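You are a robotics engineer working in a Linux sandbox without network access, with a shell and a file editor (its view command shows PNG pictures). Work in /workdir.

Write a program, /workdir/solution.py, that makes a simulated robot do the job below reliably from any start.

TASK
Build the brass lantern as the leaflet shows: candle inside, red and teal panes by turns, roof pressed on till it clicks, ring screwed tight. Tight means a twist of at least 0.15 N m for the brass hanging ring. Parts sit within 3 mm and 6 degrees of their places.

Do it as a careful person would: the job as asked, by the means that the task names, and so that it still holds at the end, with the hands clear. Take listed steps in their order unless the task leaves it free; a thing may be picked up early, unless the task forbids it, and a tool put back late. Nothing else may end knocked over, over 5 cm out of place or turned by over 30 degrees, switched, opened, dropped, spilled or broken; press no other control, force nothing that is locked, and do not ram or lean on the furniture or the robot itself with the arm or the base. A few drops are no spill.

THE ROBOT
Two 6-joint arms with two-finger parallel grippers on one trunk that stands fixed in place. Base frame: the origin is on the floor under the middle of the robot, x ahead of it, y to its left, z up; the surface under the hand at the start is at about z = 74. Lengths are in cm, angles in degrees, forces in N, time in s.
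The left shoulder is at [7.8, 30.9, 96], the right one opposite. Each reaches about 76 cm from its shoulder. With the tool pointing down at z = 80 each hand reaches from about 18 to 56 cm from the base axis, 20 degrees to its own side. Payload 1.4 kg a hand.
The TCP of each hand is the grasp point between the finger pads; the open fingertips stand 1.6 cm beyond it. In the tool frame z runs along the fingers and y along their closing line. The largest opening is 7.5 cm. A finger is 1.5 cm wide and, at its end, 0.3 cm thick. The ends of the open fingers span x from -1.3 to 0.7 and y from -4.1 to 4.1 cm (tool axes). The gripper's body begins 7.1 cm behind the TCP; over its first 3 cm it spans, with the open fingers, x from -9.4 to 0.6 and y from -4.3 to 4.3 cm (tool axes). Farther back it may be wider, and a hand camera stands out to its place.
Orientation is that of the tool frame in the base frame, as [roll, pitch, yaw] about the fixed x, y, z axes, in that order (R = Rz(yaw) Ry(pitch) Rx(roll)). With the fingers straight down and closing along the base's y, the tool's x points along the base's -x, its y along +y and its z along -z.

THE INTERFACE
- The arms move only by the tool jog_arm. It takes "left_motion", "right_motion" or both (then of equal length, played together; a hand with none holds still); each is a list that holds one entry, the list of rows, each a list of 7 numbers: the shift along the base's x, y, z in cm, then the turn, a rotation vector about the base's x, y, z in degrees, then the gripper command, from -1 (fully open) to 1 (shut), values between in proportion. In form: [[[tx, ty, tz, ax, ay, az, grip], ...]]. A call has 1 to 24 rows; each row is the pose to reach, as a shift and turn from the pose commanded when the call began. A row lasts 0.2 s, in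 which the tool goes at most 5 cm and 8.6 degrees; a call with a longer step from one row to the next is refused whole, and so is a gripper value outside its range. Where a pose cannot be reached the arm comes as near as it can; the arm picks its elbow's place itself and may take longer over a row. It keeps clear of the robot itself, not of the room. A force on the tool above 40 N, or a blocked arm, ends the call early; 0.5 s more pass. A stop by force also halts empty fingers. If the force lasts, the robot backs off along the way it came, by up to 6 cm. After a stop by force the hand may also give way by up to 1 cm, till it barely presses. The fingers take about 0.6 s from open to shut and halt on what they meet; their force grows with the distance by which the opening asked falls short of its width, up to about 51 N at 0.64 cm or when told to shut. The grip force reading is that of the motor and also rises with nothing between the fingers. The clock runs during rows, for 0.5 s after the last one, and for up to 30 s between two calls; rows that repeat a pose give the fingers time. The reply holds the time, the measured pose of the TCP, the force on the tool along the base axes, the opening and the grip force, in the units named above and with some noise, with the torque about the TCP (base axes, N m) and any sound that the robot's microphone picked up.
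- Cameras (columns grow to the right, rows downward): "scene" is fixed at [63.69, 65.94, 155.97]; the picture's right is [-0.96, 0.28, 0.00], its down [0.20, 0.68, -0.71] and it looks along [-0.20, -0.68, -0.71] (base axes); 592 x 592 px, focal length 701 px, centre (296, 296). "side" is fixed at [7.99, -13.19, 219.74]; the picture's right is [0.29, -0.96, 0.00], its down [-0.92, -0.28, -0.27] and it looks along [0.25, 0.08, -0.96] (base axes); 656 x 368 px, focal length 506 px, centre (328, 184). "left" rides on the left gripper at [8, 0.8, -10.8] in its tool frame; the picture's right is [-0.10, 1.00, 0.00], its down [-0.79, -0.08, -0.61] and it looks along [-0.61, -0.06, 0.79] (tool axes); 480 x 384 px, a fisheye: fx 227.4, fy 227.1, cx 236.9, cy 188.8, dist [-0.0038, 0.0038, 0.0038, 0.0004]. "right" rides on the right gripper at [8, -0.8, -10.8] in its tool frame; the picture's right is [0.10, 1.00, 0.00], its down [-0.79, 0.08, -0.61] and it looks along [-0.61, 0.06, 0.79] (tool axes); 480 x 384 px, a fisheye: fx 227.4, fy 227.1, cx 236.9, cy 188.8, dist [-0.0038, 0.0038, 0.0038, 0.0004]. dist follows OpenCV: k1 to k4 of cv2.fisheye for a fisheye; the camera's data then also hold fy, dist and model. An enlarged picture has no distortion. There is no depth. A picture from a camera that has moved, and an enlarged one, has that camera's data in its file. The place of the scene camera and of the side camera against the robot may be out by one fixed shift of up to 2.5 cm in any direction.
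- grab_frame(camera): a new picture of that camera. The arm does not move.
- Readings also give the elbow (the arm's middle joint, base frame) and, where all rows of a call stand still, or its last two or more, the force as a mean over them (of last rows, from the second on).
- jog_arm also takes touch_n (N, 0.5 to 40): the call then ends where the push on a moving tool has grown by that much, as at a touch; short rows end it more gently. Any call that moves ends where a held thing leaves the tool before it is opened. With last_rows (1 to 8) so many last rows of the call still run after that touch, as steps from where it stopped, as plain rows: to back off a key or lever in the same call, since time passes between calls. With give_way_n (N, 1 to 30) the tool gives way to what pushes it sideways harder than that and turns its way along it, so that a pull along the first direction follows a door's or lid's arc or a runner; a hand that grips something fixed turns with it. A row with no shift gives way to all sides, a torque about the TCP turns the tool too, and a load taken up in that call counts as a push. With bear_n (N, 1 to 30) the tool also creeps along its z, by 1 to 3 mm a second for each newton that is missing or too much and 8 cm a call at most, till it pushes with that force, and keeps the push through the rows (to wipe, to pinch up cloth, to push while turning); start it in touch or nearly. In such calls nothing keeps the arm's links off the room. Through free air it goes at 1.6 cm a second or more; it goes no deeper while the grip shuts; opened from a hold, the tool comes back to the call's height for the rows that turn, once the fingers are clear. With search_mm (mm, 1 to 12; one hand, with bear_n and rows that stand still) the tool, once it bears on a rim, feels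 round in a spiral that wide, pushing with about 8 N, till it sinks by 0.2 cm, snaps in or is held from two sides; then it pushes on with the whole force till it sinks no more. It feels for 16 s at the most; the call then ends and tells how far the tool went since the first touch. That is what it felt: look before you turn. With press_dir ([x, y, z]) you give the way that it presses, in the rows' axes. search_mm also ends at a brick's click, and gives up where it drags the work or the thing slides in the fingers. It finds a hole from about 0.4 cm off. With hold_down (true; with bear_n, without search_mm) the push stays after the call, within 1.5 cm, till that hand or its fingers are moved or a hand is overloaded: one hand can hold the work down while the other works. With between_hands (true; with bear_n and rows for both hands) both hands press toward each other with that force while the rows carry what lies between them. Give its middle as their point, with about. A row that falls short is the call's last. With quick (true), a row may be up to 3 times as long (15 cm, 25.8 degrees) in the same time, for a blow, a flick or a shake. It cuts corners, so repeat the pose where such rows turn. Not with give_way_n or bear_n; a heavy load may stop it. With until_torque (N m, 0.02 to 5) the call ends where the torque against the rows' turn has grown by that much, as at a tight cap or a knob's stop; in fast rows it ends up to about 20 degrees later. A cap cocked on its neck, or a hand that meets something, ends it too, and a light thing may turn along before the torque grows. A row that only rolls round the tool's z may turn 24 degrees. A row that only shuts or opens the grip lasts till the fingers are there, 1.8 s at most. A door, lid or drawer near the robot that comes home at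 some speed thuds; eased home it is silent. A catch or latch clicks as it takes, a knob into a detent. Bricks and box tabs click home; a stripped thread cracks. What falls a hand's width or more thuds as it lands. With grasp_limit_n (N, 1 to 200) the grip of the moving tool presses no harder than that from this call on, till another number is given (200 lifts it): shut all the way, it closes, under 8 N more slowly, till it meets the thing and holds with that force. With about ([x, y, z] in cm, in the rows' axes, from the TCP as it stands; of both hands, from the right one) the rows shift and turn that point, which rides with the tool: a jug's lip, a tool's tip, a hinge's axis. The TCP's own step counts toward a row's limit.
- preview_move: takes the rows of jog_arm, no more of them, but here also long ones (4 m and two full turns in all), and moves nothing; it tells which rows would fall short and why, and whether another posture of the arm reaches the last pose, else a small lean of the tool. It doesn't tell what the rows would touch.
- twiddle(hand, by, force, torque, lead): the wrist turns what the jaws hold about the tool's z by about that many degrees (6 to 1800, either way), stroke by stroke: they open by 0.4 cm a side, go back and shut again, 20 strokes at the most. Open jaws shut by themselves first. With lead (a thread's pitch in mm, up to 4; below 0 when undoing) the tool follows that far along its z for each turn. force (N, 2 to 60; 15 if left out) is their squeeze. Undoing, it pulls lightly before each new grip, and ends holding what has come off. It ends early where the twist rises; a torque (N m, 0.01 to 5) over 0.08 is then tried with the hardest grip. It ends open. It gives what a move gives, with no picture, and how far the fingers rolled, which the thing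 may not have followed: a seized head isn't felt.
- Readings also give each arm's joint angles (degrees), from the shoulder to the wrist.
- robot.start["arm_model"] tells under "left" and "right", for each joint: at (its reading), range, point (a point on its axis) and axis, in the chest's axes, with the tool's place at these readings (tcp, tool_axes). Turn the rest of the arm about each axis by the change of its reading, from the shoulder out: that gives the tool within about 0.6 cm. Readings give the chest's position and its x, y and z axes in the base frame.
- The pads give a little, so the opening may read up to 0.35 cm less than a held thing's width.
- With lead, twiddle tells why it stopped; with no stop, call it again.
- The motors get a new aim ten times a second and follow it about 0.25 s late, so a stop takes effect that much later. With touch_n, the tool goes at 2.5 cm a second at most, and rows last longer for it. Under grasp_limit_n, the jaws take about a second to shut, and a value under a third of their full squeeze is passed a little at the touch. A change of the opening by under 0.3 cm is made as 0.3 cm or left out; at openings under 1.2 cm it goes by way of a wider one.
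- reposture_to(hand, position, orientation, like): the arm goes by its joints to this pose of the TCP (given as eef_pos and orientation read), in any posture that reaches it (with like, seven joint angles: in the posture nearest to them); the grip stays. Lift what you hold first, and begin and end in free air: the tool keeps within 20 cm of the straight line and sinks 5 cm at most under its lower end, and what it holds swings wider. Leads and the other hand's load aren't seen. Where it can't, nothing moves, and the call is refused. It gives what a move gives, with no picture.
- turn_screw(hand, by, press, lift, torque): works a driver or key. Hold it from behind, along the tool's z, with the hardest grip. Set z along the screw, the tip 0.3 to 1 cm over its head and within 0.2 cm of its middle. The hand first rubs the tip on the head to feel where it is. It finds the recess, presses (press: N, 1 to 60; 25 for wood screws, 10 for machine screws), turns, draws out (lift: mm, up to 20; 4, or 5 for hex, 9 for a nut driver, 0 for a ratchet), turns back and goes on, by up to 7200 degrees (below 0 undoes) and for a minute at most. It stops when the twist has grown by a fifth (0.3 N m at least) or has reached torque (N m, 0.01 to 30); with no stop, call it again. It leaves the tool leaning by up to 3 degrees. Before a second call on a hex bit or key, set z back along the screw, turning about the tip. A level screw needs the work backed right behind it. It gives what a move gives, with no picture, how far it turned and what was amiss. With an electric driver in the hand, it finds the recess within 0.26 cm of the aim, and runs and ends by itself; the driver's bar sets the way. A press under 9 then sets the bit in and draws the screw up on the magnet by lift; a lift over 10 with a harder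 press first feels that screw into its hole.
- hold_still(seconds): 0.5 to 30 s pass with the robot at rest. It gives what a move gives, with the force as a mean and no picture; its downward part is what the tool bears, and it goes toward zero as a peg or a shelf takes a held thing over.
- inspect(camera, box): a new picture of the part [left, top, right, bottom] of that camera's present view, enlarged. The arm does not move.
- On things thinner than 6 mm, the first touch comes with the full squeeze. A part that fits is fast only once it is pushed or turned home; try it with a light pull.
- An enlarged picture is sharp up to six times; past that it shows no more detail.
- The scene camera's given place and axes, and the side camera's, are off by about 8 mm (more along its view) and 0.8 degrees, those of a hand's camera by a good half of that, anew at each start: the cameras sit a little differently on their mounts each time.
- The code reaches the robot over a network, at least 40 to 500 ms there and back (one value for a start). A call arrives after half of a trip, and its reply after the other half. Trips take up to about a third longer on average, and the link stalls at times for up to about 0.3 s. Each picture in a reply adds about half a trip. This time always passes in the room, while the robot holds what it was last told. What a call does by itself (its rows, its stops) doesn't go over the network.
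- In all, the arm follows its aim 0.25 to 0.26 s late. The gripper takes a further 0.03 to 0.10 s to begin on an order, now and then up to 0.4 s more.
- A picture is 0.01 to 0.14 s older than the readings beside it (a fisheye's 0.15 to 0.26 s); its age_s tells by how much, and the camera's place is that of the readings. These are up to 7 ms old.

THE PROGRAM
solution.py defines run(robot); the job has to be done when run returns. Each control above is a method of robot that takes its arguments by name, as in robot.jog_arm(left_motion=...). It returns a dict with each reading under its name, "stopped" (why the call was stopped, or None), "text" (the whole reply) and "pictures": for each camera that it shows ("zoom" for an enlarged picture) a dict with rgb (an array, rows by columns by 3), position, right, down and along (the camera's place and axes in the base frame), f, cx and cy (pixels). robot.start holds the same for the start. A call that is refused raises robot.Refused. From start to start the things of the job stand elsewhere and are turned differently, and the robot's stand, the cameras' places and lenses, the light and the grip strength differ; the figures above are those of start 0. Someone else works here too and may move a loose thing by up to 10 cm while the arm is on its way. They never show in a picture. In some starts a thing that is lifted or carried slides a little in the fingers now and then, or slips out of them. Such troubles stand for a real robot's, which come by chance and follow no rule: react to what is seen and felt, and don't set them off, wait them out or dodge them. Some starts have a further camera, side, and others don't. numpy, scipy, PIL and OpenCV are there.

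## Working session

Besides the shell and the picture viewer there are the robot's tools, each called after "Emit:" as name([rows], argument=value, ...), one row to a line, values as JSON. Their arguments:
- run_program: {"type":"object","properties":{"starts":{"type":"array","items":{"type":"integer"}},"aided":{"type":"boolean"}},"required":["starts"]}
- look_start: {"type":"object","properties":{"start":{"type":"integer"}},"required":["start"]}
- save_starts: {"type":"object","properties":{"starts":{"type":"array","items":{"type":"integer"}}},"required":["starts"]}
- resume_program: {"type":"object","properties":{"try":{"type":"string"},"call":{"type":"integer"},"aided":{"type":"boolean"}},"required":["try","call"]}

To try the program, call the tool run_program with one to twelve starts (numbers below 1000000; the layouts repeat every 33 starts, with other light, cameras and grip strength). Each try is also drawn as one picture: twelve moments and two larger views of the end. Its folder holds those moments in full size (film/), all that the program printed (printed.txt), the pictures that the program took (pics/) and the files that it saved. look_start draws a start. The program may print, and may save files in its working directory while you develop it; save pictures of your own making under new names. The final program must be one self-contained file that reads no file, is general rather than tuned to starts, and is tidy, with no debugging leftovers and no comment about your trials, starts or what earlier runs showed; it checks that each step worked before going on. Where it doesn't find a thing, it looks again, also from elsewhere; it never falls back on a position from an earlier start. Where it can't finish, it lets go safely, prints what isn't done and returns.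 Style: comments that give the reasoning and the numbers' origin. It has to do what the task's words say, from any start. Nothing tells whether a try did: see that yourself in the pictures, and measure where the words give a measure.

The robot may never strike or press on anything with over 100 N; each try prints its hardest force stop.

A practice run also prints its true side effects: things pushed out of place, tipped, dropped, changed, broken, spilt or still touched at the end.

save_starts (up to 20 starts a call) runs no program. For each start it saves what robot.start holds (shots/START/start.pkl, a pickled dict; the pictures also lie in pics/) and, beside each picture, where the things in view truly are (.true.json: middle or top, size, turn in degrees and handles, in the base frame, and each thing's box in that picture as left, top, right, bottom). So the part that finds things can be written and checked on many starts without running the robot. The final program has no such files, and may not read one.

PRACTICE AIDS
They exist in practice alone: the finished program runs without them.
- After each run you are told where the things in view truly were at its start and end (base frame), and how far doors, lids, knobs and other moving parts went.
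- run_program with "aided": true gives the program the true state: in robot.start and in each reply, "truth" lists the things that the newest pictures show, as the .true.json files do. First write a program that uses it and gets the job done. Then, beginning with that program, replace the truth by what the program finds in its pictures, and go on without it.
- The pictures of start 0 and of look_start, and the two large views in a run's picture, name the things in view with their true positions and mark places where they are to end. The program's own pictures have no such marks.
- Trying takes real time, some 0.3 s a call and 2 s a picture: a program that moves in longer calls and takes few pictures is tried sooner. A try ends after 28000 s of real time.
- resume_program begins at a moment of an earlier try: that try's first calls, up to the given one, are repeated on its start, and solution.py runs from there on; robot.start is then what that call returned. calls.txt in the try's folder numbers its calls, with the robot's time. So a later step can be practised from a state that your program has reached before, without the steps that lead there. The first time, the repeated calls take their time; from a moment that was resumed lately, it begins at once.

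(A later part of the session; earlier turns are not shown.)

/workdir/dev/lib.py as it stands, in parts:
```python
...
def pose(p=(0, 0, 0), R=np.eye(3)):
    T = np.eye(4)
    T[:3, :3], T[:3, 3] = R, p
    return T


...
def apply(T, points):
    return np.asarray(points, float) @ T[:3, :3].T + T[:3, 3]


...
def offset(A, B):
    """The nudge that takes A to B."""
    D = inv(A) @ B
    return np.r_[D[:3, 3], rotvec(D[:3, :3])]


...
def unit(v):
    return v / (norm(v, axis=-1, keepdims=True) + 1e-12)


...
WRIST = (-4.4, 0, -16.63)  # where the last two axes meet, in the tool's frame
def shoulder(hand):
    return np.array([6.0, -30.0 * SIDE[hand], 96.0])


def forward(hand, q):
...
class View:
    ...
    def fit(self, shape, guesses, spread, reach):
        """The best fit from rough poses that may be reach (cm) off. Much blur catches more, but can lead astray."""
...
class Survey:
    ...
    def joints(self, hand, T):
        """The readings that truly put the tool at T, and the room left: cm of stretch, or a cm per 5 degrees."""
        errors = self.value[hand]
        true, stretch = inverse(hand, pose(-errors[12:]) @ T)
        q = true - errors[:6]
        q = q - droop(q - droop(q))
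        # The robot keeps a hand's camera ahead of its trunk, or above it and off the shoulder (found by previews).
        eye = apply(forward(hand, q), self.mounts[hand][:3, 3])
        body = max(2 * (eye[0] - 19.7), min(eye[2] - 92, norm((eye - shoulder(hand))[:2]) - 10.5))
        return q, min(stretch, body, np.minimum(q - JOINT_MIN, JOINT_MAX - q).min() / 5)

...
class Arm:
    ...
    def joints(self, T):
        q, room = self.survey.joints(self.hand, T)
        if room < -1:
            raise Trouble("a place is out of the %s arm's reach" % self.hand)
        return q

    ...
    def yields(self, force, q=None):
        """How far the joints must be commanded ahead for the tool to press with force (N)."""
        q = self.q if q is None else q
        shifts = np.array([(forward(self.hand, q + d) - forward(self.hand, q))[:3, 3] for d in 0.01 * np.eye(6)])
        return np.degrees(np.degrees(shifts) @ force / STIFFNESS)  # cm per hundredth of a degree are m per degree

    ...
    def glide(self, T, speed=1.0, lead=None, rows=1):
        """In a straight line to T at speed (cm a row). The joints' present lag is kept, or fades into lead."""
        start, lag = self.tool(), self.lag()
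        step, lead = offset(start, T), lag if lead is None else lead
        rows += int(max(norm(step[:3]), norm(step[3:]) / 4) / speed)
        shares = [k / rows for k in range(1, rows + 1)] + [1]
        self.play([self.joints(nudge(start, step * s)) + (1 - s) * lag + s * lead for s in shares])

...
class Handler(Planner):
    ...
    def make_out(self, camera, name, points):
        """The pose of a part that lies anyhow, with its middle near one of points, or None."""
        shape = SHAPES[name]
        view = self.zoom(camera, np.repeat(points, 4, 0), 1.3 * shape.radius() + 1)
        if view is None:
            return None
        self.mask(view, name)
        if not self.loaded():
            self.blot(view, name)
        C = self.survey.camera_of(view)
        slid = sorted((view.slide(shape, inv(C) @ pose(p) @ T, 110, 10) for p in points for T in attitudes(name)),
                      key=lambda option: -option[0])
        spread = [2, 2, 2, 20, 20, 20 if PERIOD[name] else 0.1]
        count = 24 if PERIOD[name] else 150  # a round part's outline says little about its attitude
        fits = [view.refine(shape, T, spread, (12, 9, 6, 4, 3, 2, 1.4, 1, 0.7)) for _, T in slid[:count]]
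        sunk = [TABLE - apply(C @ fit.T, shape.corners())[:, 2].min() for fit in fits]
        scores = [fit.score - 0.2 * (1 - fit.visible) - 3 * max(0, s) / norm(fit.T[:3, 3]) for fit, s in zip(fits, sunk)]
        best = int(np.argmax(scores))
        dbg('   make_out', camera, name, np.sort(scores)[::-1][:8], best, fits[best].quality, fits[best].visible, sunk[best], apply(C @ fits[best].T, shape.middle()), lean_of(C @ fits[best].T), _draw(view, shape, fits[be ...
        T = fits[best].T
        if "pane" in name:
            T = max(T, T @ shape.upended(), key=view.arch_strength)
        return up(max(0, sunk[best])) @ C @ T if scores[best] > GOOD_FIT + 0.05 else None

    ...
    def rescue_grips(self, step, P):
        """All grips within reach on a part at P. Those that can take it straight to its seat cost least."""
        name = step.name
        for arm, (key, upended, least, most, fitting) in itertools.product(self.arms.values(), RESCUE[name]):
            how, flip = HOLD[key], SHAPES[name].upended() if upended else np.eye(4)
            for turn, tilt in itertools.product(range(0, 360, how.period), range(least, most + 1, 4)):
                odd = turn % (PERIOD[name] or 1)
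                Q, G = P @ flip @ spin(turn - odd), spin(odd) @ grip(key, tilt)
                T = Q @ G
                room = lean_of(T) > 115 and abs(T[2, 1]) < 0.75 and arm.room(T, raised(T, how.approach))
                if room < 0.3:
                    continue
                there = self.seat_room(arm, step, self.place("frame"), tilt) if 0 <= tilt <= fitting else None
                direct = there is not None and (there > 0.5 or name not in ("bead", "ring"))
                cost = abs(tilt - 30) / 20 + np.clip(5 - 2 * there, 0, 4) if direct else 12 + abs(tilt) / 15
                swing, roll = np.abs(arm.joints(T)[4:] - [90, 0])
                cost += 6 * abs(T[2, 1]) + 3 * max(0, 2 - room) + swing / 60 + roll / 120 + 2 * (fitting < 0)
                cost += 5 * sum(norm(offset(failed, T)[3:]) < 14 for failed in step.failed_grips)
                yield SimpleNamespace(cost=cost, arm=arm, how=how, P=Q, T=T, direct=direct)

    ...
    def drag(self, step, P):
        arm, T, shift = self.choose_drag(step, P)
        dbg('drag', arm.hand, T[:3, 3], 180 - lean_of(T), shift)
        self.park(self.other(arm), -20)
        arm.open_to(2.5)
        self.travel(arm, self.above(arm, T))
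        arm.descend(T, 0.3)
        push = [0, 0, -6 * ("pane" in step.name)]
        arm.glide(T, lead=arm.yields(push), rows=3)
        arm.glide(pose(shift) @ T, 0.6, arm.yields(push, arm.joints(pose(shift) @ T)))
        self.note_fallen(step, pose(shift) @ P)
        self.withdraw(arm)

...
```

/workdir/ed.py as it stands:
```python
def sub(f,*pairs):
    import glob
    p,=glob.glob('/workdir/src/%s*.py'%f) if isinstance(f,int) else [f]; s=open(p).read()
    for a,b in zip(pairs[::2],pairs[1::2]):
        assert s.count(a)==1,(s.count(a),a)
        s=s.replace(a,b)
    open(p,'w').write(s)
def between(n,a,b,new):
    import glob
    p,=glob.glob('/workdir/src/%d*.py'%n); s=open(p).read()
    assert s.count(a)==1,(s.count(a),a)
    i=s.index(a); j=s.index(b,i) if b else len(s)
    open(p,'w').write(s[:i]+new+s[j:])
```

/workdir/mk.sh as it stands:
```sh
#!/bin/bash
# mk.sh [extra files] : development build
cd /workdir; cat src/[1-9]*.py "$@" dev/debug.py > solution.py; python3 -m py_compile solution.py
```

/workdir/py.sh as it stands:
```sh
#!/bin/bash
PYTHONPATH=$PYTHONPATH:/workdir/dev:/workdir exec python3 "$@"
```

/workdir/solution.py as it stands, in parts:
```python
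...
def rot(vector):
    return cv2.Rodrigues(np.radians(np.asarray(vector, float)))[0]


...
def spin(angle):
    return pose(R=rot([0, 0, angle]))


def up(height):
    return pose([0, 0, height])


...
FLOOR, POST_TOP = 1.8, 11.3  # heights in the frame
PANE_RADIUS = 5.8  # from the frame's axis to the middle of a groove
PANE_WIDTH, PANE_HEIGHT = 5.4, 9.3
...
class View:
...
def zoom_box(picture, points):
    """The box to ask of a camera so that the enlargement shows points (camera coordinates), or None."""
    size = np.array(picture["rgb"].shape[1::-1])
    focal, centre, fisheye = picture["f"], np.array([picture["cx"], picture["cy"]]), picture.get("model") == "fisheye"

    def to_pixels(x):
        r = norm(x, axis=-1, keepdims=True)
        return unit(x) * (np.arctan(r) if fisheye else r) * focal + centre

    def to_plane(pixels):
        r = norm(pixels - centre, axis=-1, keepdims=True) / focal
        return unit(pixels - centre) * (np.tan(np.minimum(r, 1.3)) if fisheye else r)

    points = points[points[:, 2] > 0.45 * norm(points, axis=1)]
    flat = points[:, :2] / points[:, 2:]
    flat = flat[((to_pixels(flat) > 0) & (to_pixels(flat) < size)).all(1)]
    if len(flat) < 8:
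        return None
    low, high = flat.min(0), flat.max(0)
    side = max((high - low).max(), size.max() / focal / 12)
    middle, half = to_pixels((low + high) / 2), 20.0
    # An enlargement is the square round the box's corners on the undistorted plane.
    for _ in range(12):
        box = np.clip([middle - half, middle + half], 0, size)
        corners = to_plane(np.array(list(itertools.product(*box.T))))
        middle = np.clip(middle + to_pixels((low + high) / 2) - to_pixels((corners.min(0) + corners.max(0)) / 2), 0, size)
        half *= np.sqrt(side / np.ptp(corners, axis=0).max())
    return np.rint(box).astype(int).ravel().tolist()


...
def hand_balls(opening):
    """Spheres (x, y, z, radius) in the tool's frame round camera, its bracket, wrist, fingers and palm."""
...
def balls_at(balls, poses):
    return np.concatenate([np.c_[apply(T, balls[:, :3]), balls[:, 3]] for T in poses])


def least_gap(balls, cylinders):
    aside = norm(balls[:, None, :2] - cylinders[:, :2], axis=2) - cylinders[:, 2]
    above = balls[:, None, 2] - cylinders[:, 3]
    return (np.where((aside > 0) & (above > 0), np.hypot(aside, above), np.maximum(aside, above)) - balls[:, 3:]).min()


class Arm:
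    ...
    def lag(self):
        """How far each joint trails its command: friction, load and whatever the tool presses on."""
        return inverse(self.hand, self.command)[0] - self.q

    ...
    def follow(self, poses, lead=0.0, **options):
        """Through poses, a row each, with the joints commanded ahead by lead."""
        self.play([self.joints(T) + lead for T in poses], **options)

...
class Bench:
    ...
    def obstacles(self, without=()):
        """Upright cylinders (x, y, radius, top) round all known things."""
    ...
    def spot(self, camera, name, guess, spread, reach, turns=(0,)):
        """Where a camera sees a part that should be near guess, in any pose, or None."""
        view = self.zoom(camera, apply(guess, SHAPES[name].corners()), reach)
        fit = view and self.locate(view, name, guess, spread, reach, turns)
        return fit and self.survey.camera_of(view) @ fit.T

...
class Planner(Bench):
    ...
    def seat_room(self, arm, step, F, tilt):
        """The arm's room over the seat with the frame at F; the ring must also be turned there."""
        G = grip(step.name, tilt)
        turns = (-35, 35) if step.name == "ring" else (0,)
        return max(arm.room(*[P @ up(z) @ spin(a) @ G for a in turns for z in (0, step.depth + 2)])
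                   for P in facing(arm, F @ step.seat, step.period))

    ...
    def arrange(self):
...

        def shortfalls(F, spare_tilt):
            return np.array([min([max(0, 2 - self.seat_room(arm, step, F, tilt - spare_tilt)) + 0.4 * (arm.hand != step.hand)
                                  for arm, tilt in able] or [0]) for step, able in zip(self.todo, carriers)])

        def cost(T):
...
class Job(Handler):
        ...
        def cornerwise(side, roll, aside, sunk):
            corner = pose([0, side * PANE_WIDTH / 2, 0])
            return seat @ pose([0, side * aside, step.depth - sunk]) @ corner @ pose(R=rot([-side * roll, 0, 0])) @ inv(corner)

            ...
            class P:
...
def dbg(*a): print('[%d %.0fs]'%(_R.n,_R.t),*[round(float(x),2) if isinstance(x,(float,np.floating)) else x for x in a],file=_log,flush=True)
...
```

```bash
cd /workdir && cat src/9_*.py; cat dev/debug.py
```

```text
# ---------------------------------------------------------------------------------------------------- assembly

TIGHT = 0.25  # N m beyond what a loose ring reads: the 0.15 asked, and a margin for the reading's error


class Job(Handler):
    """Fetches the parts and puts them in."""

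    def post(self, arm, step):
        """Posts the free hand beside the frame, out of the other's way, to watch the part go in."""
        target = apply(self.place("frame"), [0, 0, step.seat[2, 3] + step.depth])
        T = self.vantage(arm, target, 39, 48 * SIDE[arm.hand], 45)
        if T is not None and norm(T[:3, 3] - arm.tool()[:3, 3]) > 3:
            self.reach(arm, T)

    def fetch(self, step):
        arm, P, G = self.choose_grip(step)
        dbg('grip', arm.hand, 180 - lean_of(G), wrap(yaw_of(P) - arm.heading_to(P)))
        if step.name == "ring":  # it may be gripped across its loop
            P, G = self.place("ring"), inv(self.place("ring")) @ P @ G
        if arm.hand == step.hand:
            self.post(self.other(arm), step)
        else:
            self.park(self.other(arm), -50)
        self.take(step, arm, HOLD[step.name], P, G, [0.8, 0.8, 0.2, 0.6, 0.6, 4])
        self.check_load(arm)
        return arm

    def gauge(self, arm):
        """Where the frame is for this arm, from both hands' pictures of it together with the load."""
        self.check_load(arm)
        F, held = self.place("frame"), arm.tool() @ arm.load.T
        guess = inv(F) @ held
        points = apply(held, SHAPES[arm.load.name].corners())
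        info, pull, found = np.diag(1 / np.square([0.3, 0.3, 0.3, 0.5, 0.5, 0.5])), np.zeros(6), False
        for camera in SIDE:
            view = self.zoom(camera, np.r_[points, points - [0, 0, 5]], 2.0)
            part = view and self.locate(view, arm.load.name, held, [0.3, 0.3, 0.3, 0.6, 0.6, 0.6], 1.0)
            frame = part and self.locate(view, "frame", F, [0.4, 0.4, 0.2, 0.3, 0.3, 2], 1.0)
            if frame:
                seen = inv(frame.T) @ part.T
                weight = inv(inv(part.info) + carried(seen) @ inv(frame.info) @ carried(seen).T + SCATTER / 4)
                dbg('  gauge', camera, offset(guess, seen), np.sqrt(np.diag(inv(weight)))[:3])
                info, pull, found = info + weight, pull + weight @ offset(guess, seen), True
        if not found:
            raise Trouble("the frame isn't where it was")
        return held @ inv(nudge(guess, np.linalg.solve(info, pull)))

    def hover(self, arm, step, P, tip=(0, 0, 0)):
        """Brings the load to P in the frame, its point tip to a millimetre. Gives the frame's pose for this arm."""
        self.travel(arm, self.place("frame") @ up(1.3) @ P @ inv(arm.load.T))
        self.post(self.other(arm), step)
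        # Distance from the hand's camera is known least well, so further tries aim a little short, then long.
        aim = rot([0, 0, heading_of(arm.tool())])[:, 0] * (0, -0.12, 0.12)[step.entries % 3]
        F = pose(aim) @ self.gauge(arm)
        step.entries += 1
        T = F @ P @ inv(arm.load.T)
        if self.hands_apart(arm, [T, up(-step.depth) @ T]) < 3:
            self.park(self.other(arm))
        arm.glide(T, 0.5)
        arm.settle(T, 0.1, apply(arm.load.T, tip), 6)
        dbg(' hover', offset(F @ P, arm.tool() @ arm.load.T), 'room', arm.room(T), 'lag', arm.lag())
        return F

    def lower(self, arm, seat, height, speed, slack):
        """Lowers the load to height over its seat. It is caught on something if it stays more than slack above."""
        arm.glide(up(height) @ seat @ inv(arm.load.T), speed)
        for pushes in range(3):  # the joints' friction alone can hold it up by half a centimetre
            if pushes:
                arm.follow([pose([*np.clip(-miss[:2], -0.2, 0.2), -0.5]) @ arm.tool()] * 2, arm.lag())
            miss = (arm.tool() @ arm.load.T - up(height) @ seat)[:3, 3]
            dbg(' lower', height, miss, arm.force)
            if miss[2] < slack:
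                return
        raise Trouble("the %s caught on its way in" % arm.load.name)

    def put_candle(self, arm, step, seat):
        seat = self.hover(arm, step, up(step.depth + 0.5) @ seat) @ seat
        self.lower(arm, seat, 1.6, 0.7, 1.0)
        arm.settle(up(1.5) @ seat @ inv(arm.load.T), 0.12, arm.load.T[:3, 3])
        self.lower(arm, seat, -0.2, 0.3, 0.6)  # the cup's rim would stop it 0.9 cm up
        arm.let_go(0.8)

    def put_pane(self, arm, step, seat):
        """Its width has under a millimetre of play, so one corner goes in first and feels for the groove's floor."""
        def cornerwise(side, roll, aside, sunk):
            corner = pose([0, side * PANE_WIDTH / 2, 0])
            return seat @ pose([0, side * aside, step.depth - sunk]) @ corner @ pose(R=rot([-side * roll, 0, 0])) @ inv(corner)

        side = max((-1, 1), key=lambda s: arm.room(self.place("frame") @ cornerwise(s, 14, 0, -1.8) @ inv(arm.load.T)))
        F = self.hover(arm, step, cornerwise(side, 14, -0.25, -0.4), [0, side * PANE_WIDTH / 2, 0])
        G = inv(arm.load.T)
        self.lower(arm, F @ cornerwise(side, 14, -0.25, 0.75), 0, 0.3, 0.4)
        arm.follow([F @ cornerwise(side, *stage) @ G for stage in (
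            (14, 0, 0.75), (14, 0.2, 0.75), (11, 0.25, 0.8), (8, 0.3, 0.85), (5, 0.3, 0.95), (2, 0.25, 1.1), (0, 0.1, 1.4))], arm.lag())
        self.lower(arm, F @ seat, step.depth - 2, 0.3, 0.9)
        # Fingers and camera stop just over the posts, and the grooves guide the pane the rest of the way.
        height = PANE_HEIGHT - apply(G, fingers_shape(arm.opening).corners())[:, 2].min() + 0.45
        while height < 7 and least_gap(balls_at(hand_balls(0)[:2], [up(height) @ F @ seat @ G]), self.obstacles()) < 0.5:
            height += 0.3
        self.lower(arm, F @ seat, height, 0.6, 1.0)
        arm.let_go(1.0)

    def put_roof(self, arm, step, seat):
        seat = self.hover(arm, step, up(step.depth + 0.4) @ seat) @ seat
        self.lower(arm, seat, -0.2, 0.3, 0.65)
        rest = offset(self.gauge(arm) @ step.seat, arm.tool() @ arm.load.T)
        dbg(' rest', rest[:3], lean_of(arm.tool() @ arm.load.T))
        if rest[2] > 0.45 or lean_of(arm.tool() @ arm.load.T) > 2.5:  # it rests on its catches 0.15 cm up
            raise Trouble("the roof sits on a post")
        arm.let_go(2.0)

    def put_bead(self, arm, step, seat):
        seat = self.hover(arm, step, up(step.depth + 0.35) @ seat) @ seat
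        self.lower(arm, seat, step.depth - 1.2, 0.25, 0.7)
        self.lower(arm, seat, 0.3, 0.3, 0.7)
        arm.let_go(1.5)

    def put_ring(self, arm, step, seat):
        """It sinks 0.35 cm over the stud before the thread begins; a first short turn makes that take."""
        seat = self.hover(arm, step, up(step.depth + 0.35) @ seat @ spin(20)) @ seat
        self.lower(arm, seat @ spin(20), -0.2, 0.2, 0.8)
        rest = offset(self.gauge(arm) @ step.seat, arm.tool() @ arm.load.T)
        dbg(' rest', rest[:3], lean_of(arm.tool() @ arm.load.T))
        if rest[2] > 0.58 or norm(rest[:2]) > 0.2:
            raise Trouble("the ring missed the stud")
        arm.twist((arm.tool() @ arm.load.T)[:3, 3], -45, 2)
        self.ring_yaw = yaw_of(arm.tool() @ arm.load.T)
        arm.let_go(6.5 - arm.opening)

    def press_roof(self):
        """Grips the neck anew, with the tool as upright as will reach, and presses harder until the roof snaps in."""
        options = [(tilt + 12 * (arm.hand == "left"), arm, P, grip("roof", tilt))
                   for arm in self.arms.values() for tilt in range(10, 46, 3)
                   for P in facing(arm, self.place("frame") @ up(ROOF_SEAT + 0.1), 60)
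                   if arm.room(P @ grip("roof", tilt)) > 1.5 and arm.room(up(2) @ P @ grip("roof", tilt)) > 0.4]
        if not options:
            raise Trouble("the roof can't be pressed on where the frame stands")
        _, arm, P, G = min(options, key=lambda option: option[0])
        dbg('press', arm.hand, 180 - lean_of(G))
        self.straddle(arm, "roof", P, G)
        P = self.spot(arm.hand, "roof", P, [0.4, 0.4, 0.3, 0.5, 0.5, 2], 1.0)
        if P is None:
            raise Trouble("the roof isn't on the frame")
        arm.settle(P @ G, 0.17)
        arm.shut(200)
        if not arm.holds(HOLD["roof"].widths):
            raise Trouble("the roof's neck wasn't gripped")
        T, arm.heard = arm.tool(), ""
        for force in (12, 20, 24, 28, 32, 36):  # push fits need up to 24 N, and the joints' friction takes some
            arm.glide(T, lead=arm.yields([0, 0, -force]), rows=4)
            dbg(' press', force, offset(T, arm.tool()), arm.force)
            if "snap" in arm.heard or "click" in arm.heard:
                arm.glide(T, lead=0.0, rows=4)
                return arm.let_go(2.5)
        raise Trouble("the roof didn't click")

    def straddle(self, arm, name, P, G):
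        """Brings the open fingers round a part on the lantern's axis, for grip G in its pose P."""
        if norm(offset(arm.tool(), P @ G)[:3]) > 2:
            self.post(self.other(arm), self.todo[0])
            arm.open_to(6.5)
            # Upright, the tool can't rise far enough to come down over the top.
            rise = up(HOLD[name].approach)
            above = [rise @ facing(arm, P, 15)[0] @ grip(name, tilt) for tilt in range(30, 70, 5)]
            above = next((T for T in above if arm.room(T) > 0.8), above[-1])
            self.travel(arm, above)
            self.confirm_place("frame", self.other(arm))
            arm.descend(inv(rise) @ above, 0.5)
        arm.glide(P @ G, 1.8, 0.0)

    def choose_stroke(self, P):
        """The arm and grip that turn a ring at P farthest, and how far they get to either side of the arm's heading."""
        options = []
        for arm, tilt in itertools.product(self.arms.values(), range(25, 66, 5)):
            ahead, G = pose(P[:3, 3]) @ spin(arm.heading_to(P)), grip("ring", tilt)
            within = itertools.takewhile(lambda a: arm.room(ahead @ spin(a) @ G, ahead @ spin(-a) @ G) > 1.3,
                                         range(0, 73, 2))
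            span = max(within, default=0) - 8  # tightening may need a little more
            options.append((span - tilt / 5 - 8 * (norm(offset(arm.tool(), P @ G)[:3]) > 2), arm, G, span))
        return max(options, key=lambda option: option[0])[1:]

    def screw_ring(self):
        """Turns the ring home, half a turn a grip.

        The loop is gripped flat, since an edgewise grip slips before the ring is tight. The wrist manages some 130
        degrees; the fingers turn the ring on by the rest as they shut on it.
        """
        P = self.place("frame") @ up(RING_SEAT + 0.2)
        arm, G, span = self.choose_stroke(P)
        heading, loose = arm.heading_to(P), [0.1]  # loose: the torques read while the ring runs freely
        dbg('screw', arm.hand, 180 - lean_of(G), span)
        self.park(self.other(arm), -30)

        def start():
            return min(span, wrap(self.ring_yaw - heading + span - 110, 180) + 110 - span)

        for _ in range(14):  # the thread has three turns
            angle = start()
            self.straddle(arm, "ring", pose(P[:3, 3]) @ spin(heading + angle), G)
            P = self.spot_ring(arm, P)
            if abs(start() - angle) > 12:
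                continue
            arm.settle(pose(P[:3, 3]) @ spin(heading + angle) @ G, 0.17)
            arm.shut(40)
            dbg('stroke', angle, wrap(self.ring_yaw - heading - angle, 180), arm.opening, arm.torque, arm.force)
            if arm.opening < 0.3:  # its wire is 0.7 cm thick
                raise Trouble("the ring's loop wasn't gripped")
            tight = self.stroke(arm, P[:3, 3], angle + span, loose)
            self.ring_yaw = heading_of(arm.tool())
            arm.let_go(6)
            if tight:
                return
        raise Trouble("the ring doesn't get tight")

    def spot_ring(self, arm, P):
        """The pose of the ring near P. If it isn't turned as it was left, all turns are tried."""
        for turns in ((0,), range(0, 180, 15)):
            seen = self.spot(arm.hand, "ring", pose(P[:3, 3]) @ spin(self.ring_yaw), [0.4, 0.4, 0.3, 0.5, 0.5, 5], 1.0, turns)
            if seen is not None:
                self.ring_yaw = yaw_of(seen)
                return seen
        raise Trouble("the ring isn't on the stud")

    def stroke(self, arm, axis, angle, loose):
        """Turns the gripped ring clockwise by angle, unless it gets tight before. Says whether it did.

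        The torque is only steady at rest. Between readings the lantern turns along on the table long before the
        thread could strip.
        """
        legs = int(angle / 35) + 1
        for leg in range(legs + 1):
            friction = np.clip(np.median(loose), 0.03, 0.1)
            if leg:
                arm.twist(axis, -angle / legs, 1.5)
                loose.append(arm.torque[2])
                dbg(' loose', arm.torque, arm.force)
            if arm.torque[2] > friction + 0.1:
                return self.tighten(arm, axis, friction)
        return False

    def tighten(self, arm, axis, friction):
        """Small slow steps tell a seated ring from noise. A growing push keeps the lantern from turning along."""
        T = arm.tool()
        for k in range(1, 7):
            arm.glide(pose(axis) @ spin(-1.4 * k) @ pose(-axis) @ T, lead=arm.yields([0, 0, -1.5 * k]), rows=3)
            dbg(' tighten', k, arm.torque, arm.force, arm.opening, wrap(heading_of(arm.tool()) - heading_of(T)), friction)
            if arm.torque[2] - friction > TIGHT:
                return True
        return False

    def insert(self, step):
        if step.name not in ("bead", "ring"):  # under the roof the posts can't be gripped
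            self.arrange()
        arm = self.loaded() or self.fetch(step)
        F, G = self.place("frame"), inv(arm.load.T)

        def ease(seat):
            T = F @ up(step.depth + 2) @ seat @ G
            return min(2.5, arm.room(T)) - abs(wrap(heading_of(T) - arm.heading_to(T))) / 100

        seat = max((step.seat @ spin(a) for a in range(0, 360, step.period)), key=ease)
        getattr(self, "put_" + step.name.split()[-1])(arm, step, seat)
        self.note_placed(step)

    def sees_seated(self, camera, step):
        """Whether a camera sees the part within 3 mm of its seat, judged against the frame in the same picture."""
        F = self.place("frame")
        turns, play = (range(0, 180, 15), 8) if step.name == "ring" else ((0,), 0.5)
        points = np.r_[apply(F, SHAPES["frame"].corners()), apply(F @ step.seat, SHAPES[step.name].corners())]
        view = self.zoom(camera, points, 1.0)
        frame = view and self.locate(view, "frame", F, [0.4, 0.4, 0.2, 0.3, 0.3, 2], 1.0)
        seat = frame and self.survey.camera_of(view) @ frame.T @ step.seat
        part = frame and self.locate(view, step.name, seat, [0.12, 0.12, 0.3, 0.5, 0.5, play], 0.5, turns)
        return part and norm(offset(frame.T @ step.seat, part.T)[:3]) < 0.3

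    def is_seated(self, step):
        """Looks from where the cameras are, then with each hand from near by."""
        for arm in self.arms.values():
            self.withdraw(arm)
        watcher = max(self.arms.values(), key=lambda arm: norm(offset(self.place("frame"), arm.tool())[:2]))
        self.confirm_place("frame", watcher)
        if any(self.sees_seated(camera, step) for camera in self.cameras(watcher)):
            return True
        for arm in (self.other(watcher), watcher):
            self.park(self.other(arm))
            self.visit(arm, "frame", 30)
            if self.sees_seated(arm.hand, step):
                return True
        return False

    def advance(self):
        """Does what is left of the next step."""
        step = self.todo[0]
        if not step.placed and step.astray is not None and not self.loaded():
            self.rescue(step)
        if not step.placed:
            self.insert(step)
        if step.name in ("roof", "ring") and not step.fastened:
            (self.press_roof if step.name == "roof" else self.screw_ring)()
            step.fastened = True
        if not self.is_seated(step):
            raise Trouble("the %s isn't seen in its seat" % step.name)
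        self.todo.pop(0)

    def free_hands(self, keep_load):
        """Lets go of all but a load that is to be kept and is firmly held."""
        for arm in self.arms.values():
            if arm.load:
                arm.note(self.robot.hold_still(seconds=1.0))
                if arm.opening < 0.1:
                    self.note_astray(self.todo[0], arm.tool() @ arm.load.T)
                    arm.load = None
                elif not (keep_load and arm.load.firm and arm.holds(arm.load.how.widths)):
                    with suppress(Trouble):
                        self.check_load(arm)
                    self.set_down(self.todo[0], arm)
            if not arm.load and arm.grip > 0.9:
                arm.let_go(1.5)
            self.withdraw(arm)

    def look_round(self):
        """Checks that everything is where it was, and searches for what isn't."""
        for name in list(self.survey.current):
            was = self.place(name)
            if any(self.sight(camera, name, was) for camera in self.pictures):
                continue
            try:
                self.find(name)
            except Trouble:
                step = next((step for step in self.todo if step.name == name), None)
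                if step:
                    self.note_astray(step, was)
                else:
                    self.survey.put(name, was)
                    if name == "frame":
                        raise

    def recover(self, troubles):
        """Takes stock after a step went wrong. The more often it did, the less is taken for granted."""
        step = self.todo[0]
        self.free_hands(keep_load=troubles != 4)
        for arm in self.arms.values():
            self.park(arm)
        self.look_round()
        if troubles > 1 and step.placed and not self.is_seated(step):
            self.contents["frame"].pop()
            step.placed = step.fastened = False
            self.note_astray(step, self.place("frame") @ step.seat)
        if troubles > 2 and step.astray is None:
            self.note_astray(step, self.source(step))

    def build(self):
        self.take_stock()
        troubles = 0
        while self.todo:
            dbg('=====', self.todo[0].name)
            try:
                if troubles:
                    self.recover(troubles)
                self.advance()
                troubles = 0
            except Trouble as trouble:
                dbg('TROUBLE', trouble)
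                troubles += 1
                if troubles > 6:
                    raise
                print("Trying again:", trouble)


def run(robot):
    job = Job(robot)
    try:
        job.build()
        print("The lantern is built.")
    except Trouble as trouble:
        print("Giving up:", trouble)
        print("Not done:", ", ".join(step.name for step in job.todo))
        with suppress(Trouble):
            job.free_hands(keep_load=False)
    for arm in job.arms.values():
        with suppress(Trouble):
            job.park(arm)

# ======== development harness ========
import time as _time, pickle as _pickle, traceback as _tb, os as _os
np.set_printoptions(precision=2,suppress=True,linewidth=200)
_log=open('log.txt','w'); _os.makedirs('fit',exist_ok=True); _os.makedirs('dump',exist_ok=True)
class _R:
    n=0; t=0; truth={}
    def __init__(s,r): s.r=r; s.start=r.start; s.Refused=r.Refused; s.rec=[]; _R.me=s; s.tr(r.start)
    def tr(s,o):
        if o.get('truth'): _R.last=o['truth']
        for t in o.get('truth') or []: _R.truth[t['name']]=t
    def __getattr__(s,k):
        def f(**kw):
            _snap(); _R.n+=1
            o=getattr(s.r,k)(**kw); _R.t=o.get('time_s',_R.t); s.tr(o)
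            s.rec.append((k,kw,{**o,'pictures':{c:{a:b for a,b in p.items() if a!='rgb'} for c,p in o['pictures'].items()}}))
            extra=[l for l in o['text'].split('\n') if k in('jog_arm','hold_still','twiddle','preview_move') and not l.startswith(('every row','left_','right_','time_s','chest','stops so far','left joints allow','right joints allow'))]
            if extra: dbg('!!',k,extra)
            return o
        return f
def dbg(*a): print('[%d %.0fs]'%(_R.n,_R.t),*[round(float(x),2) if isinstance(x,(float,np.floating)) else x for x in a],file=_log,flush=True)
_vi=View.__init__
def _vinit(s,*a): _vi(s,*a); s.n=_R.n; s.best={}; s.args=a
View.__init__=_vinit
def _draw(s,shape,f):
    key=len(shape.ends)
    if True:
        s.best[key]=(f.quality,s.outline(shape,f.T,5,True))
        im=cv2.resize(s.rgb,None,fx=1.5,fy=1.5,interpolation=cv2.INTER_CUBIC)
        for q,o in s.best.values():
            for u,out in zip(o.pixels,o.outer): cv2.circle(im,tuple(np.rint(((u+.5)*1.5-.5)*16).astype(int).tolist()),14,(0,255,0) if out else (0,200,255),-1,cv2.LINE_AA,4)
        if s.camera in SIDE: im=np.ascontiguousarray(im[::-1,::-1])
        cv2.putText(im,'%d %s '%(s.n,s.camera)+' '.join('%.2f'%q for q,o in s.best.values()),(5,28),0,1,(255,255,0),2)
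        cv2.imwrite('fit/%04d.jpg'%s.n,im[...,::-1],[1,80])
    return f
_fit=View.fit
def _vfit(s,shape,guesses,spread,reach):
    f=_fit(s,shape,guesses,spread,reach); _draw(s,shape,f)
    _pickle.dump((s.args,s.blockers.astype('f4'),vars(shape),guesses,spread,reach,vars(f)),open('dump/%04d_%d.pkl'%(s.n,len(shape.ends)),'wb'))
    return f
View.fit=_vfit
_TN={'frame':'brass lantern frame','roof':'brass lantern roof','candle':'short battery candle','bead':'red glass bead','ring':'brass hanging ring','rack':'pane rack'}
_add=Survey.add
def _sadd(s,view,name,fit):
    _add(s,view,name,fit); g=s.sightings[-1]
    m=norm(s.miss(g,np.r_[s.value[g.camera],s.value.get(g.key,[])]))
    t=_R.truth.get(_TN.get(name)); e=''
    if t: v=s.value[g.key]; e=np.r_[v[:2]-t['centre'][:2],wrap(v[2]-t['yaw']-90*(name=='rack'),PERIOD[name] or 1e-3)]
    dbg('  seen',view.camera,name,'q',fit.quality,'miss',m,s.value.get(g.key,''),e)
Survey.add=_sadd
def _trace(cls,name):
    f=getattr(cls,name)
    def g(s,*a,**k):
        d=[getattr(x,'hand',x) for x in a if isinstance(x,(str,int,float,Arm))]
        if name!='sight': dbg('>',name,*d)
        try: r=f(s,*a,**k)
        except Trouble as e: dbg('TROUBLE in',name,e); raise
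        if r is False: dbg('  FALSE',name,*d)
        return r
    setattr(cls,name,g)
for _n in ('sight','find'): _trace(Bench,_n)
for _n in globals().get('TRACE',()):
    if hasattr(Job,_n): _trace(Job,_n)
_seek=Handler.seek
def _hseek(s,step):
    dbg('> seek',step.name,step.astray)
    try: P=_seek(s,step)
    finally:
        n=_TN.get(step.name) or step.name.replace(' ',' glass ')
        ts=sorted([t for t in getattr(_R,'last',[]) if t['name']==n] or [t for t in _R.truth.values() if t['name']==n],key=lambda t:norm(t['centre']-step.astray)+100*(t['tilt']<3))
        if ts: dbg(' TRUTH',ts[0]['centre'],ts[0]['tilt'],ts[0]['yaw'])
    dbg(' SOUGHT',step.astray,lean_of(P),P[:3,2],P[:3,1]); return P
Handler.seek=_hseek
_JOB=[]
_ji=Job.__init__
def _jinit(s,robot):
    _ji(s,robot); _JOB.append(s)
Job.__init__=_jinit
_os.makedirs('snap',exist_ok=True)
def _snap():
    if not _JOB: return
    j=_JOB[0]; cut=lambda o,*k:{a:b for a,b in vars(o).items() if a not in k}
    pics={c:{**p,'rgb':np.broadcast_to(np.uint8(0),p['rgb'].shape[:2]+(0,)).copy()} for c,p in j.pictures.items()}
    _pickle.dump(({**cut(j,'robot','survey','arms'),'pictures':pics},vars(j.survey),{h:cut(a,'robot','survey') for h,a in j.arms.items()}),open('snap/%d.pkl'%_R.n,'wb'))
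def restore(robot,blob):
    import base64,zlib
    J,S,A=_pickle.loads(zlib.decompress(base64.b64decode(blob)))
    j=Job.__new__(Job); vars(j).update(J); j.robot=robot; j.survey=Survey.__new__(Survey); vars(j.survey).update(S); j.arms={}
    for h in A:
        a=j.arms[h]=Arm.__new__(Arm); vars(a).update(A[h]); a.robot=robot; a.survey=j.survey
    _JOB.append(j); return j
_run=run
def run(robot):
    r=_R(robot); t=_time.time(); c=_time.process_time()
    try: _run(r)
    except Exception: dbg(_tb.format_exc()); print(_tb.format_exc()[-120:])
    dbg('real',_time.time()-t,'cpu',_time.process_time()-c)
    _pickle.dump((robot.start,r.rec),open('rec.pkl','wb'))
```

```bash
cd /workdir && cp -r src /tmp/src_020 && cat > /tmp/e.py <<'EOF'
from ed import *
sub(8,
'''        push = [0, 0, -6 * ("pane" in step.name)]
        arm.glide(T, lead=arm.yields(push), rows=3)
        arm.glide(pose(shift) @ T, 0.6, arm.yields(push, arm.joints(pose(shift) @ T)))
''',
'''        push, friction = [0, 0, -6 * ("pane" in step.name)], 4 * unit(shift)
        arm.glide(T, lead=arm.yields(push), rows=3)
        arm.glide(pose(shift) @ T, 0.6, arm.yields(push + friction, arm.joints(pose(shift) @ T)))
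''',
'cost += 5 * sum(norm(offset(failed','cost += 8 * sum(norm(offset(failed',
'''        scores = [fit.score - 0.2 * (1 - fit.visible) - 3 * max(0, s) / norm(fit.T[:3, 3]) for fit, s in zip(fits, sunk)]
''',
'''        # A fit counts for less if it reaches into the table, or if so little shows that one corner would do.
        scores = [fit.score - 3 * max(0, depth) / norm(fit.T[:3, 3]) - 0.2 * (1 - fit.visible)
                  - 2 * max(0, 0.4 - fit.visible) for fit, depth in zip(fits, sunk)]
''')
sub(4,
'''        # The robot keeps a hand's camera ahead of its trunk, or above it and off the shoulder (found by previews).
        eye = apply(forward(hand, q), self.mounts[hand][:3, 3])
        body = max(2 * (eye[0] - 19.7), min(eye[2] - 92, norm((eye - shoulder(hand))[:2]) - 10.5))
''',
'''        # The robot keeps camera and wrist ahead of its trunk, or above it and off the shoulder, as previews tell.
        eye, wrist = apply(forward(hand, q), [self.mounts[hand][:3, 3], WRIST])
        body = min(max(2 * (eye[0] - 19.7), min(eye[2] - 92, norm((eye - shoulder(hand))[:2]) - 10.5)),
                   max(2 * (wrist[0] - 19.7), wrist[2] - 93))
''')
EOF
./py.sh /tmp/e.py; grep -n '.\{121,\}' src/*.py | grep -v 'dbg(' | cut -c1-200
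```

```text
src/3_vision.py:215:        middle = np.clip(middle + to_pixels((low + high) / 2) - to_pixels((corners.min(0) + corners.max(0)) / 2), 0, size)
src/6_bench.py:23:        self.contents = {"frame": [], "rack": [(name, pose([x, y, 0.8])) for name, x in (("red pane", -5), ("teal pane", 5))
src/7_plan.py:38:    steps += [("teal pane" if k % 2 else "red pane", spin(30 + 60 * k) @ pose([PANE_RADIUS, 0, FLOOR]), POST_TOP, 180, "left")
src/7_plan.py:127:            return np.array([min([max(0, 2 - self.seat_room(arm, step, F, tilt - spare_tilt)) + 0.4 * (arm.hand != step.hand)
src/8_rescue.py:128:                spots.append((norm(xy - step.astray[:2]) / 25 - score - 0.5 * (camera == arm.hand), camera, [low, high]))
src/9_job.py:88:            return seat @ pose([0, side * aside, step.depth - sunk]) @ corner @ pose(R=rot([-side * roll, 0, 0])) @ inv(corner)
src/9_job.py:95:            (14, 0, 0.75), (14, 0.2, 0.75), (11, 0.25, 0.8), (8, 0.3, 0.85), (5, 0.3, 0.95), (2, 0.25, 1.1), (0, 0.1, 1.4))], arm.lag())
src/9_job.py:99:        while height < 7 and least_gap(balls_at(hand_balls(0)[:2], [up(height) @ F @ seat @ G]), self.obstacles()) < 0.5:
src/9_job.py:219:            seen = self.spot(arm.hand, "ring", pose(P[:3, 3]) @ spin(self.ring_yaw), [0.4, 0.4, 0.3, 0.5, 0.5, 5], 1.0, turns)
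```

```bash
cd /workdir && cat > /tmp/e.py <<'EOF'
from ed import *
sub(3,
'''    middle, half = to_pixels((low + high) / 2), 20.0
''','''    wanted = to_pixels((low + high) / 2)
    middle, half = wanted, 20.0
''',
'middle = np.clip(middle + to_pixels((low + high) / 2) - to_pixels(','middle = np.clip(middle + wanted - to_pixels(')
sub(6,
'''        self.contents = {"frame": [], "rack": [(name, pose([x, y, 0.8])) for name, x in (("red pane", -5), ("teal pane", 5))
                                               for y in (-8, 0, 8)]}
''','''        panes = [(name, pose([x, y, 0.8])) for name, x in (("red pane", -5), ("teal pane", 5)) for y in (-8, 0, 8)]
        self.contents = {"frame": [], "rack": panes}
''')
sub(7,
'''    steps += [("teal pane" if k % 2 else "red pane", spin(30 + 60 * k) @ pose([PANE_RADIUS, 0, FLOOR]), POST_TOP, 180, "left")
              for k in (0, 2, 4, 1, 3, 5)]
''','''    steps += [(name, spin(angle) @ pose([PANE_RADIUS, 0, FLOOR]), POST_TOP, 180, "left")
              for name, first in (("red pane", 30), ("teal pane", 90)) for angle in range(first, 360, 120)]
''',
'''        def shortfalls(F, spare_tilt):
            return np.array([min([max(0, 2 - self.seat_room(arm, step, F, tilt - spare_tilt)) + 0.4 * (arm.hand != step.hand)
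                                  for arm, tilt in able] or [0]) for step, able in zip(self.todo, carriers)])
''','''        def shortfall(arm, step, F, tilt):
            return max(0, 2 - self.seat_room(arm, step, F, tilt)) + 0.4 * (arm.hand != step.hand)

        def shortfalls(F, spare_tilt):
            return np.array([min((shortfall(arm, step, F, tilt - spare_tilt) for arm, tilt in able), default=0)
                             for step, able in zip(self.todo, carriers)])
''')
sub(8,
'''                spots.append((norm(xy - step.astray[:2]) / 25 - score - 0.5 * (camera == arm.hand), camera, [low, high]))
''','''                doubt = norm(xy - step.astray[:2]) / 25 - score - 0.5 * (camera == arm.hand)
                spots.append((doubt, camera, [low, high]))
''')
sub(9,
'''            corner = pose([0, side * PANE_WIDTH / 2, 0])
            return seat @ pose([0, side * aside, step.depth - sunk]) @ corner @ pose(R=rot([-side * roll, 0, 0])) @ inv(corner)
''','''            corner = pose([0, side * PANE_WIDTH / 2, 0])
            return seat @ corner @ pose([0, side * aside, step.depth - sunk], rot([-side * roll, 0, 0])) @ inv(corner)
''',
'''        arm.follow([F @ cornerwise(side, *stage) @ G for stage in (
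            (14, 0, 0.75), (14, 0.2, 0.75), (11, 0.25, 0.8), (8, 0.3, 0.85), (5, 0.3, 0.95), (2, 0.25, 1.1), (0, 0.1, 1.4))], arm.lag())
''','''        righting = ((14, 0, 0.75), (14, 0.2, 0.75), (11, 0.25, 0.8), (8, 0.3, 0.85), (5, 0.3, 0.95), (2, 0.25, 1.1),
                    (0, 0.1, 1.4))
        arm.follow([F @ cornerwise(side, *stage) @ G for stage in righting], arm.lag())
''',
'''        while height < 7 and least_gap(balls_at(hand_balls(0)[:2], [up(height) @ F @ seat @ G]), self.obstacles()) < 0.5:
''','''        camera = hand_balls(0)[:2]
        while height < 7 and least_gap(balls_at(camera, [up(height) @ F @ seat @ G]), self.obstacles()) < 0.5:
''',
'''        for turns in ((0,), range(0, 180, 15)):
            seen = self.spot(arm.hand, "ring", pose(P[:3, 3]) @ spin(self.ring_yaw), [0.4, 0.4, 0.3, 0.5, 0.5, 5], 1.0, turns)
''','''        guess = pose(P[:3, 3]) @ spin(self.ring_yaw)
        for turns in ((0,), range(0, 180, 15)):
            seen = self.spot(arm.hand, "ring", guess, [0.4, 0.4, 0.3, 0.5, 0.5, 5], 1.0, turns)
''',
'''    """Fetches the parts and puts them in."""
''','''    """Fetches the parts and puts them in."""

    ring_yaw = 0.0  # how the ring was last left turned on the stud
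''')
EOF
./py.sh /tmp/e.py; grep -n '.\{121,\}' src/*.py | grep -v 'dbg(' | cut -c1-200
cat > final.sh <<'EOF'
#!/bin/bash
cd /workdir; cat src/[1-9]*.py | grep -v '^ *dbg(' > solution.py; python3 -m py_compile solution.py; grep -c 'dbg\|_draw' solution.py; wc -l solution.py
EOF
chmod +x final.sh; ./mk.sh; cat dev/lg.sh; grep -n "truth" src/*.py
```

```text
#!/bin/bash
grep -E "DROP|TRUTH|SOUGHT|rescue|set_down|TROUBLE|GAVEUP|real|!! jog" /workdir/runs/$1/log.txt | cut -c1-${2:-150}
```

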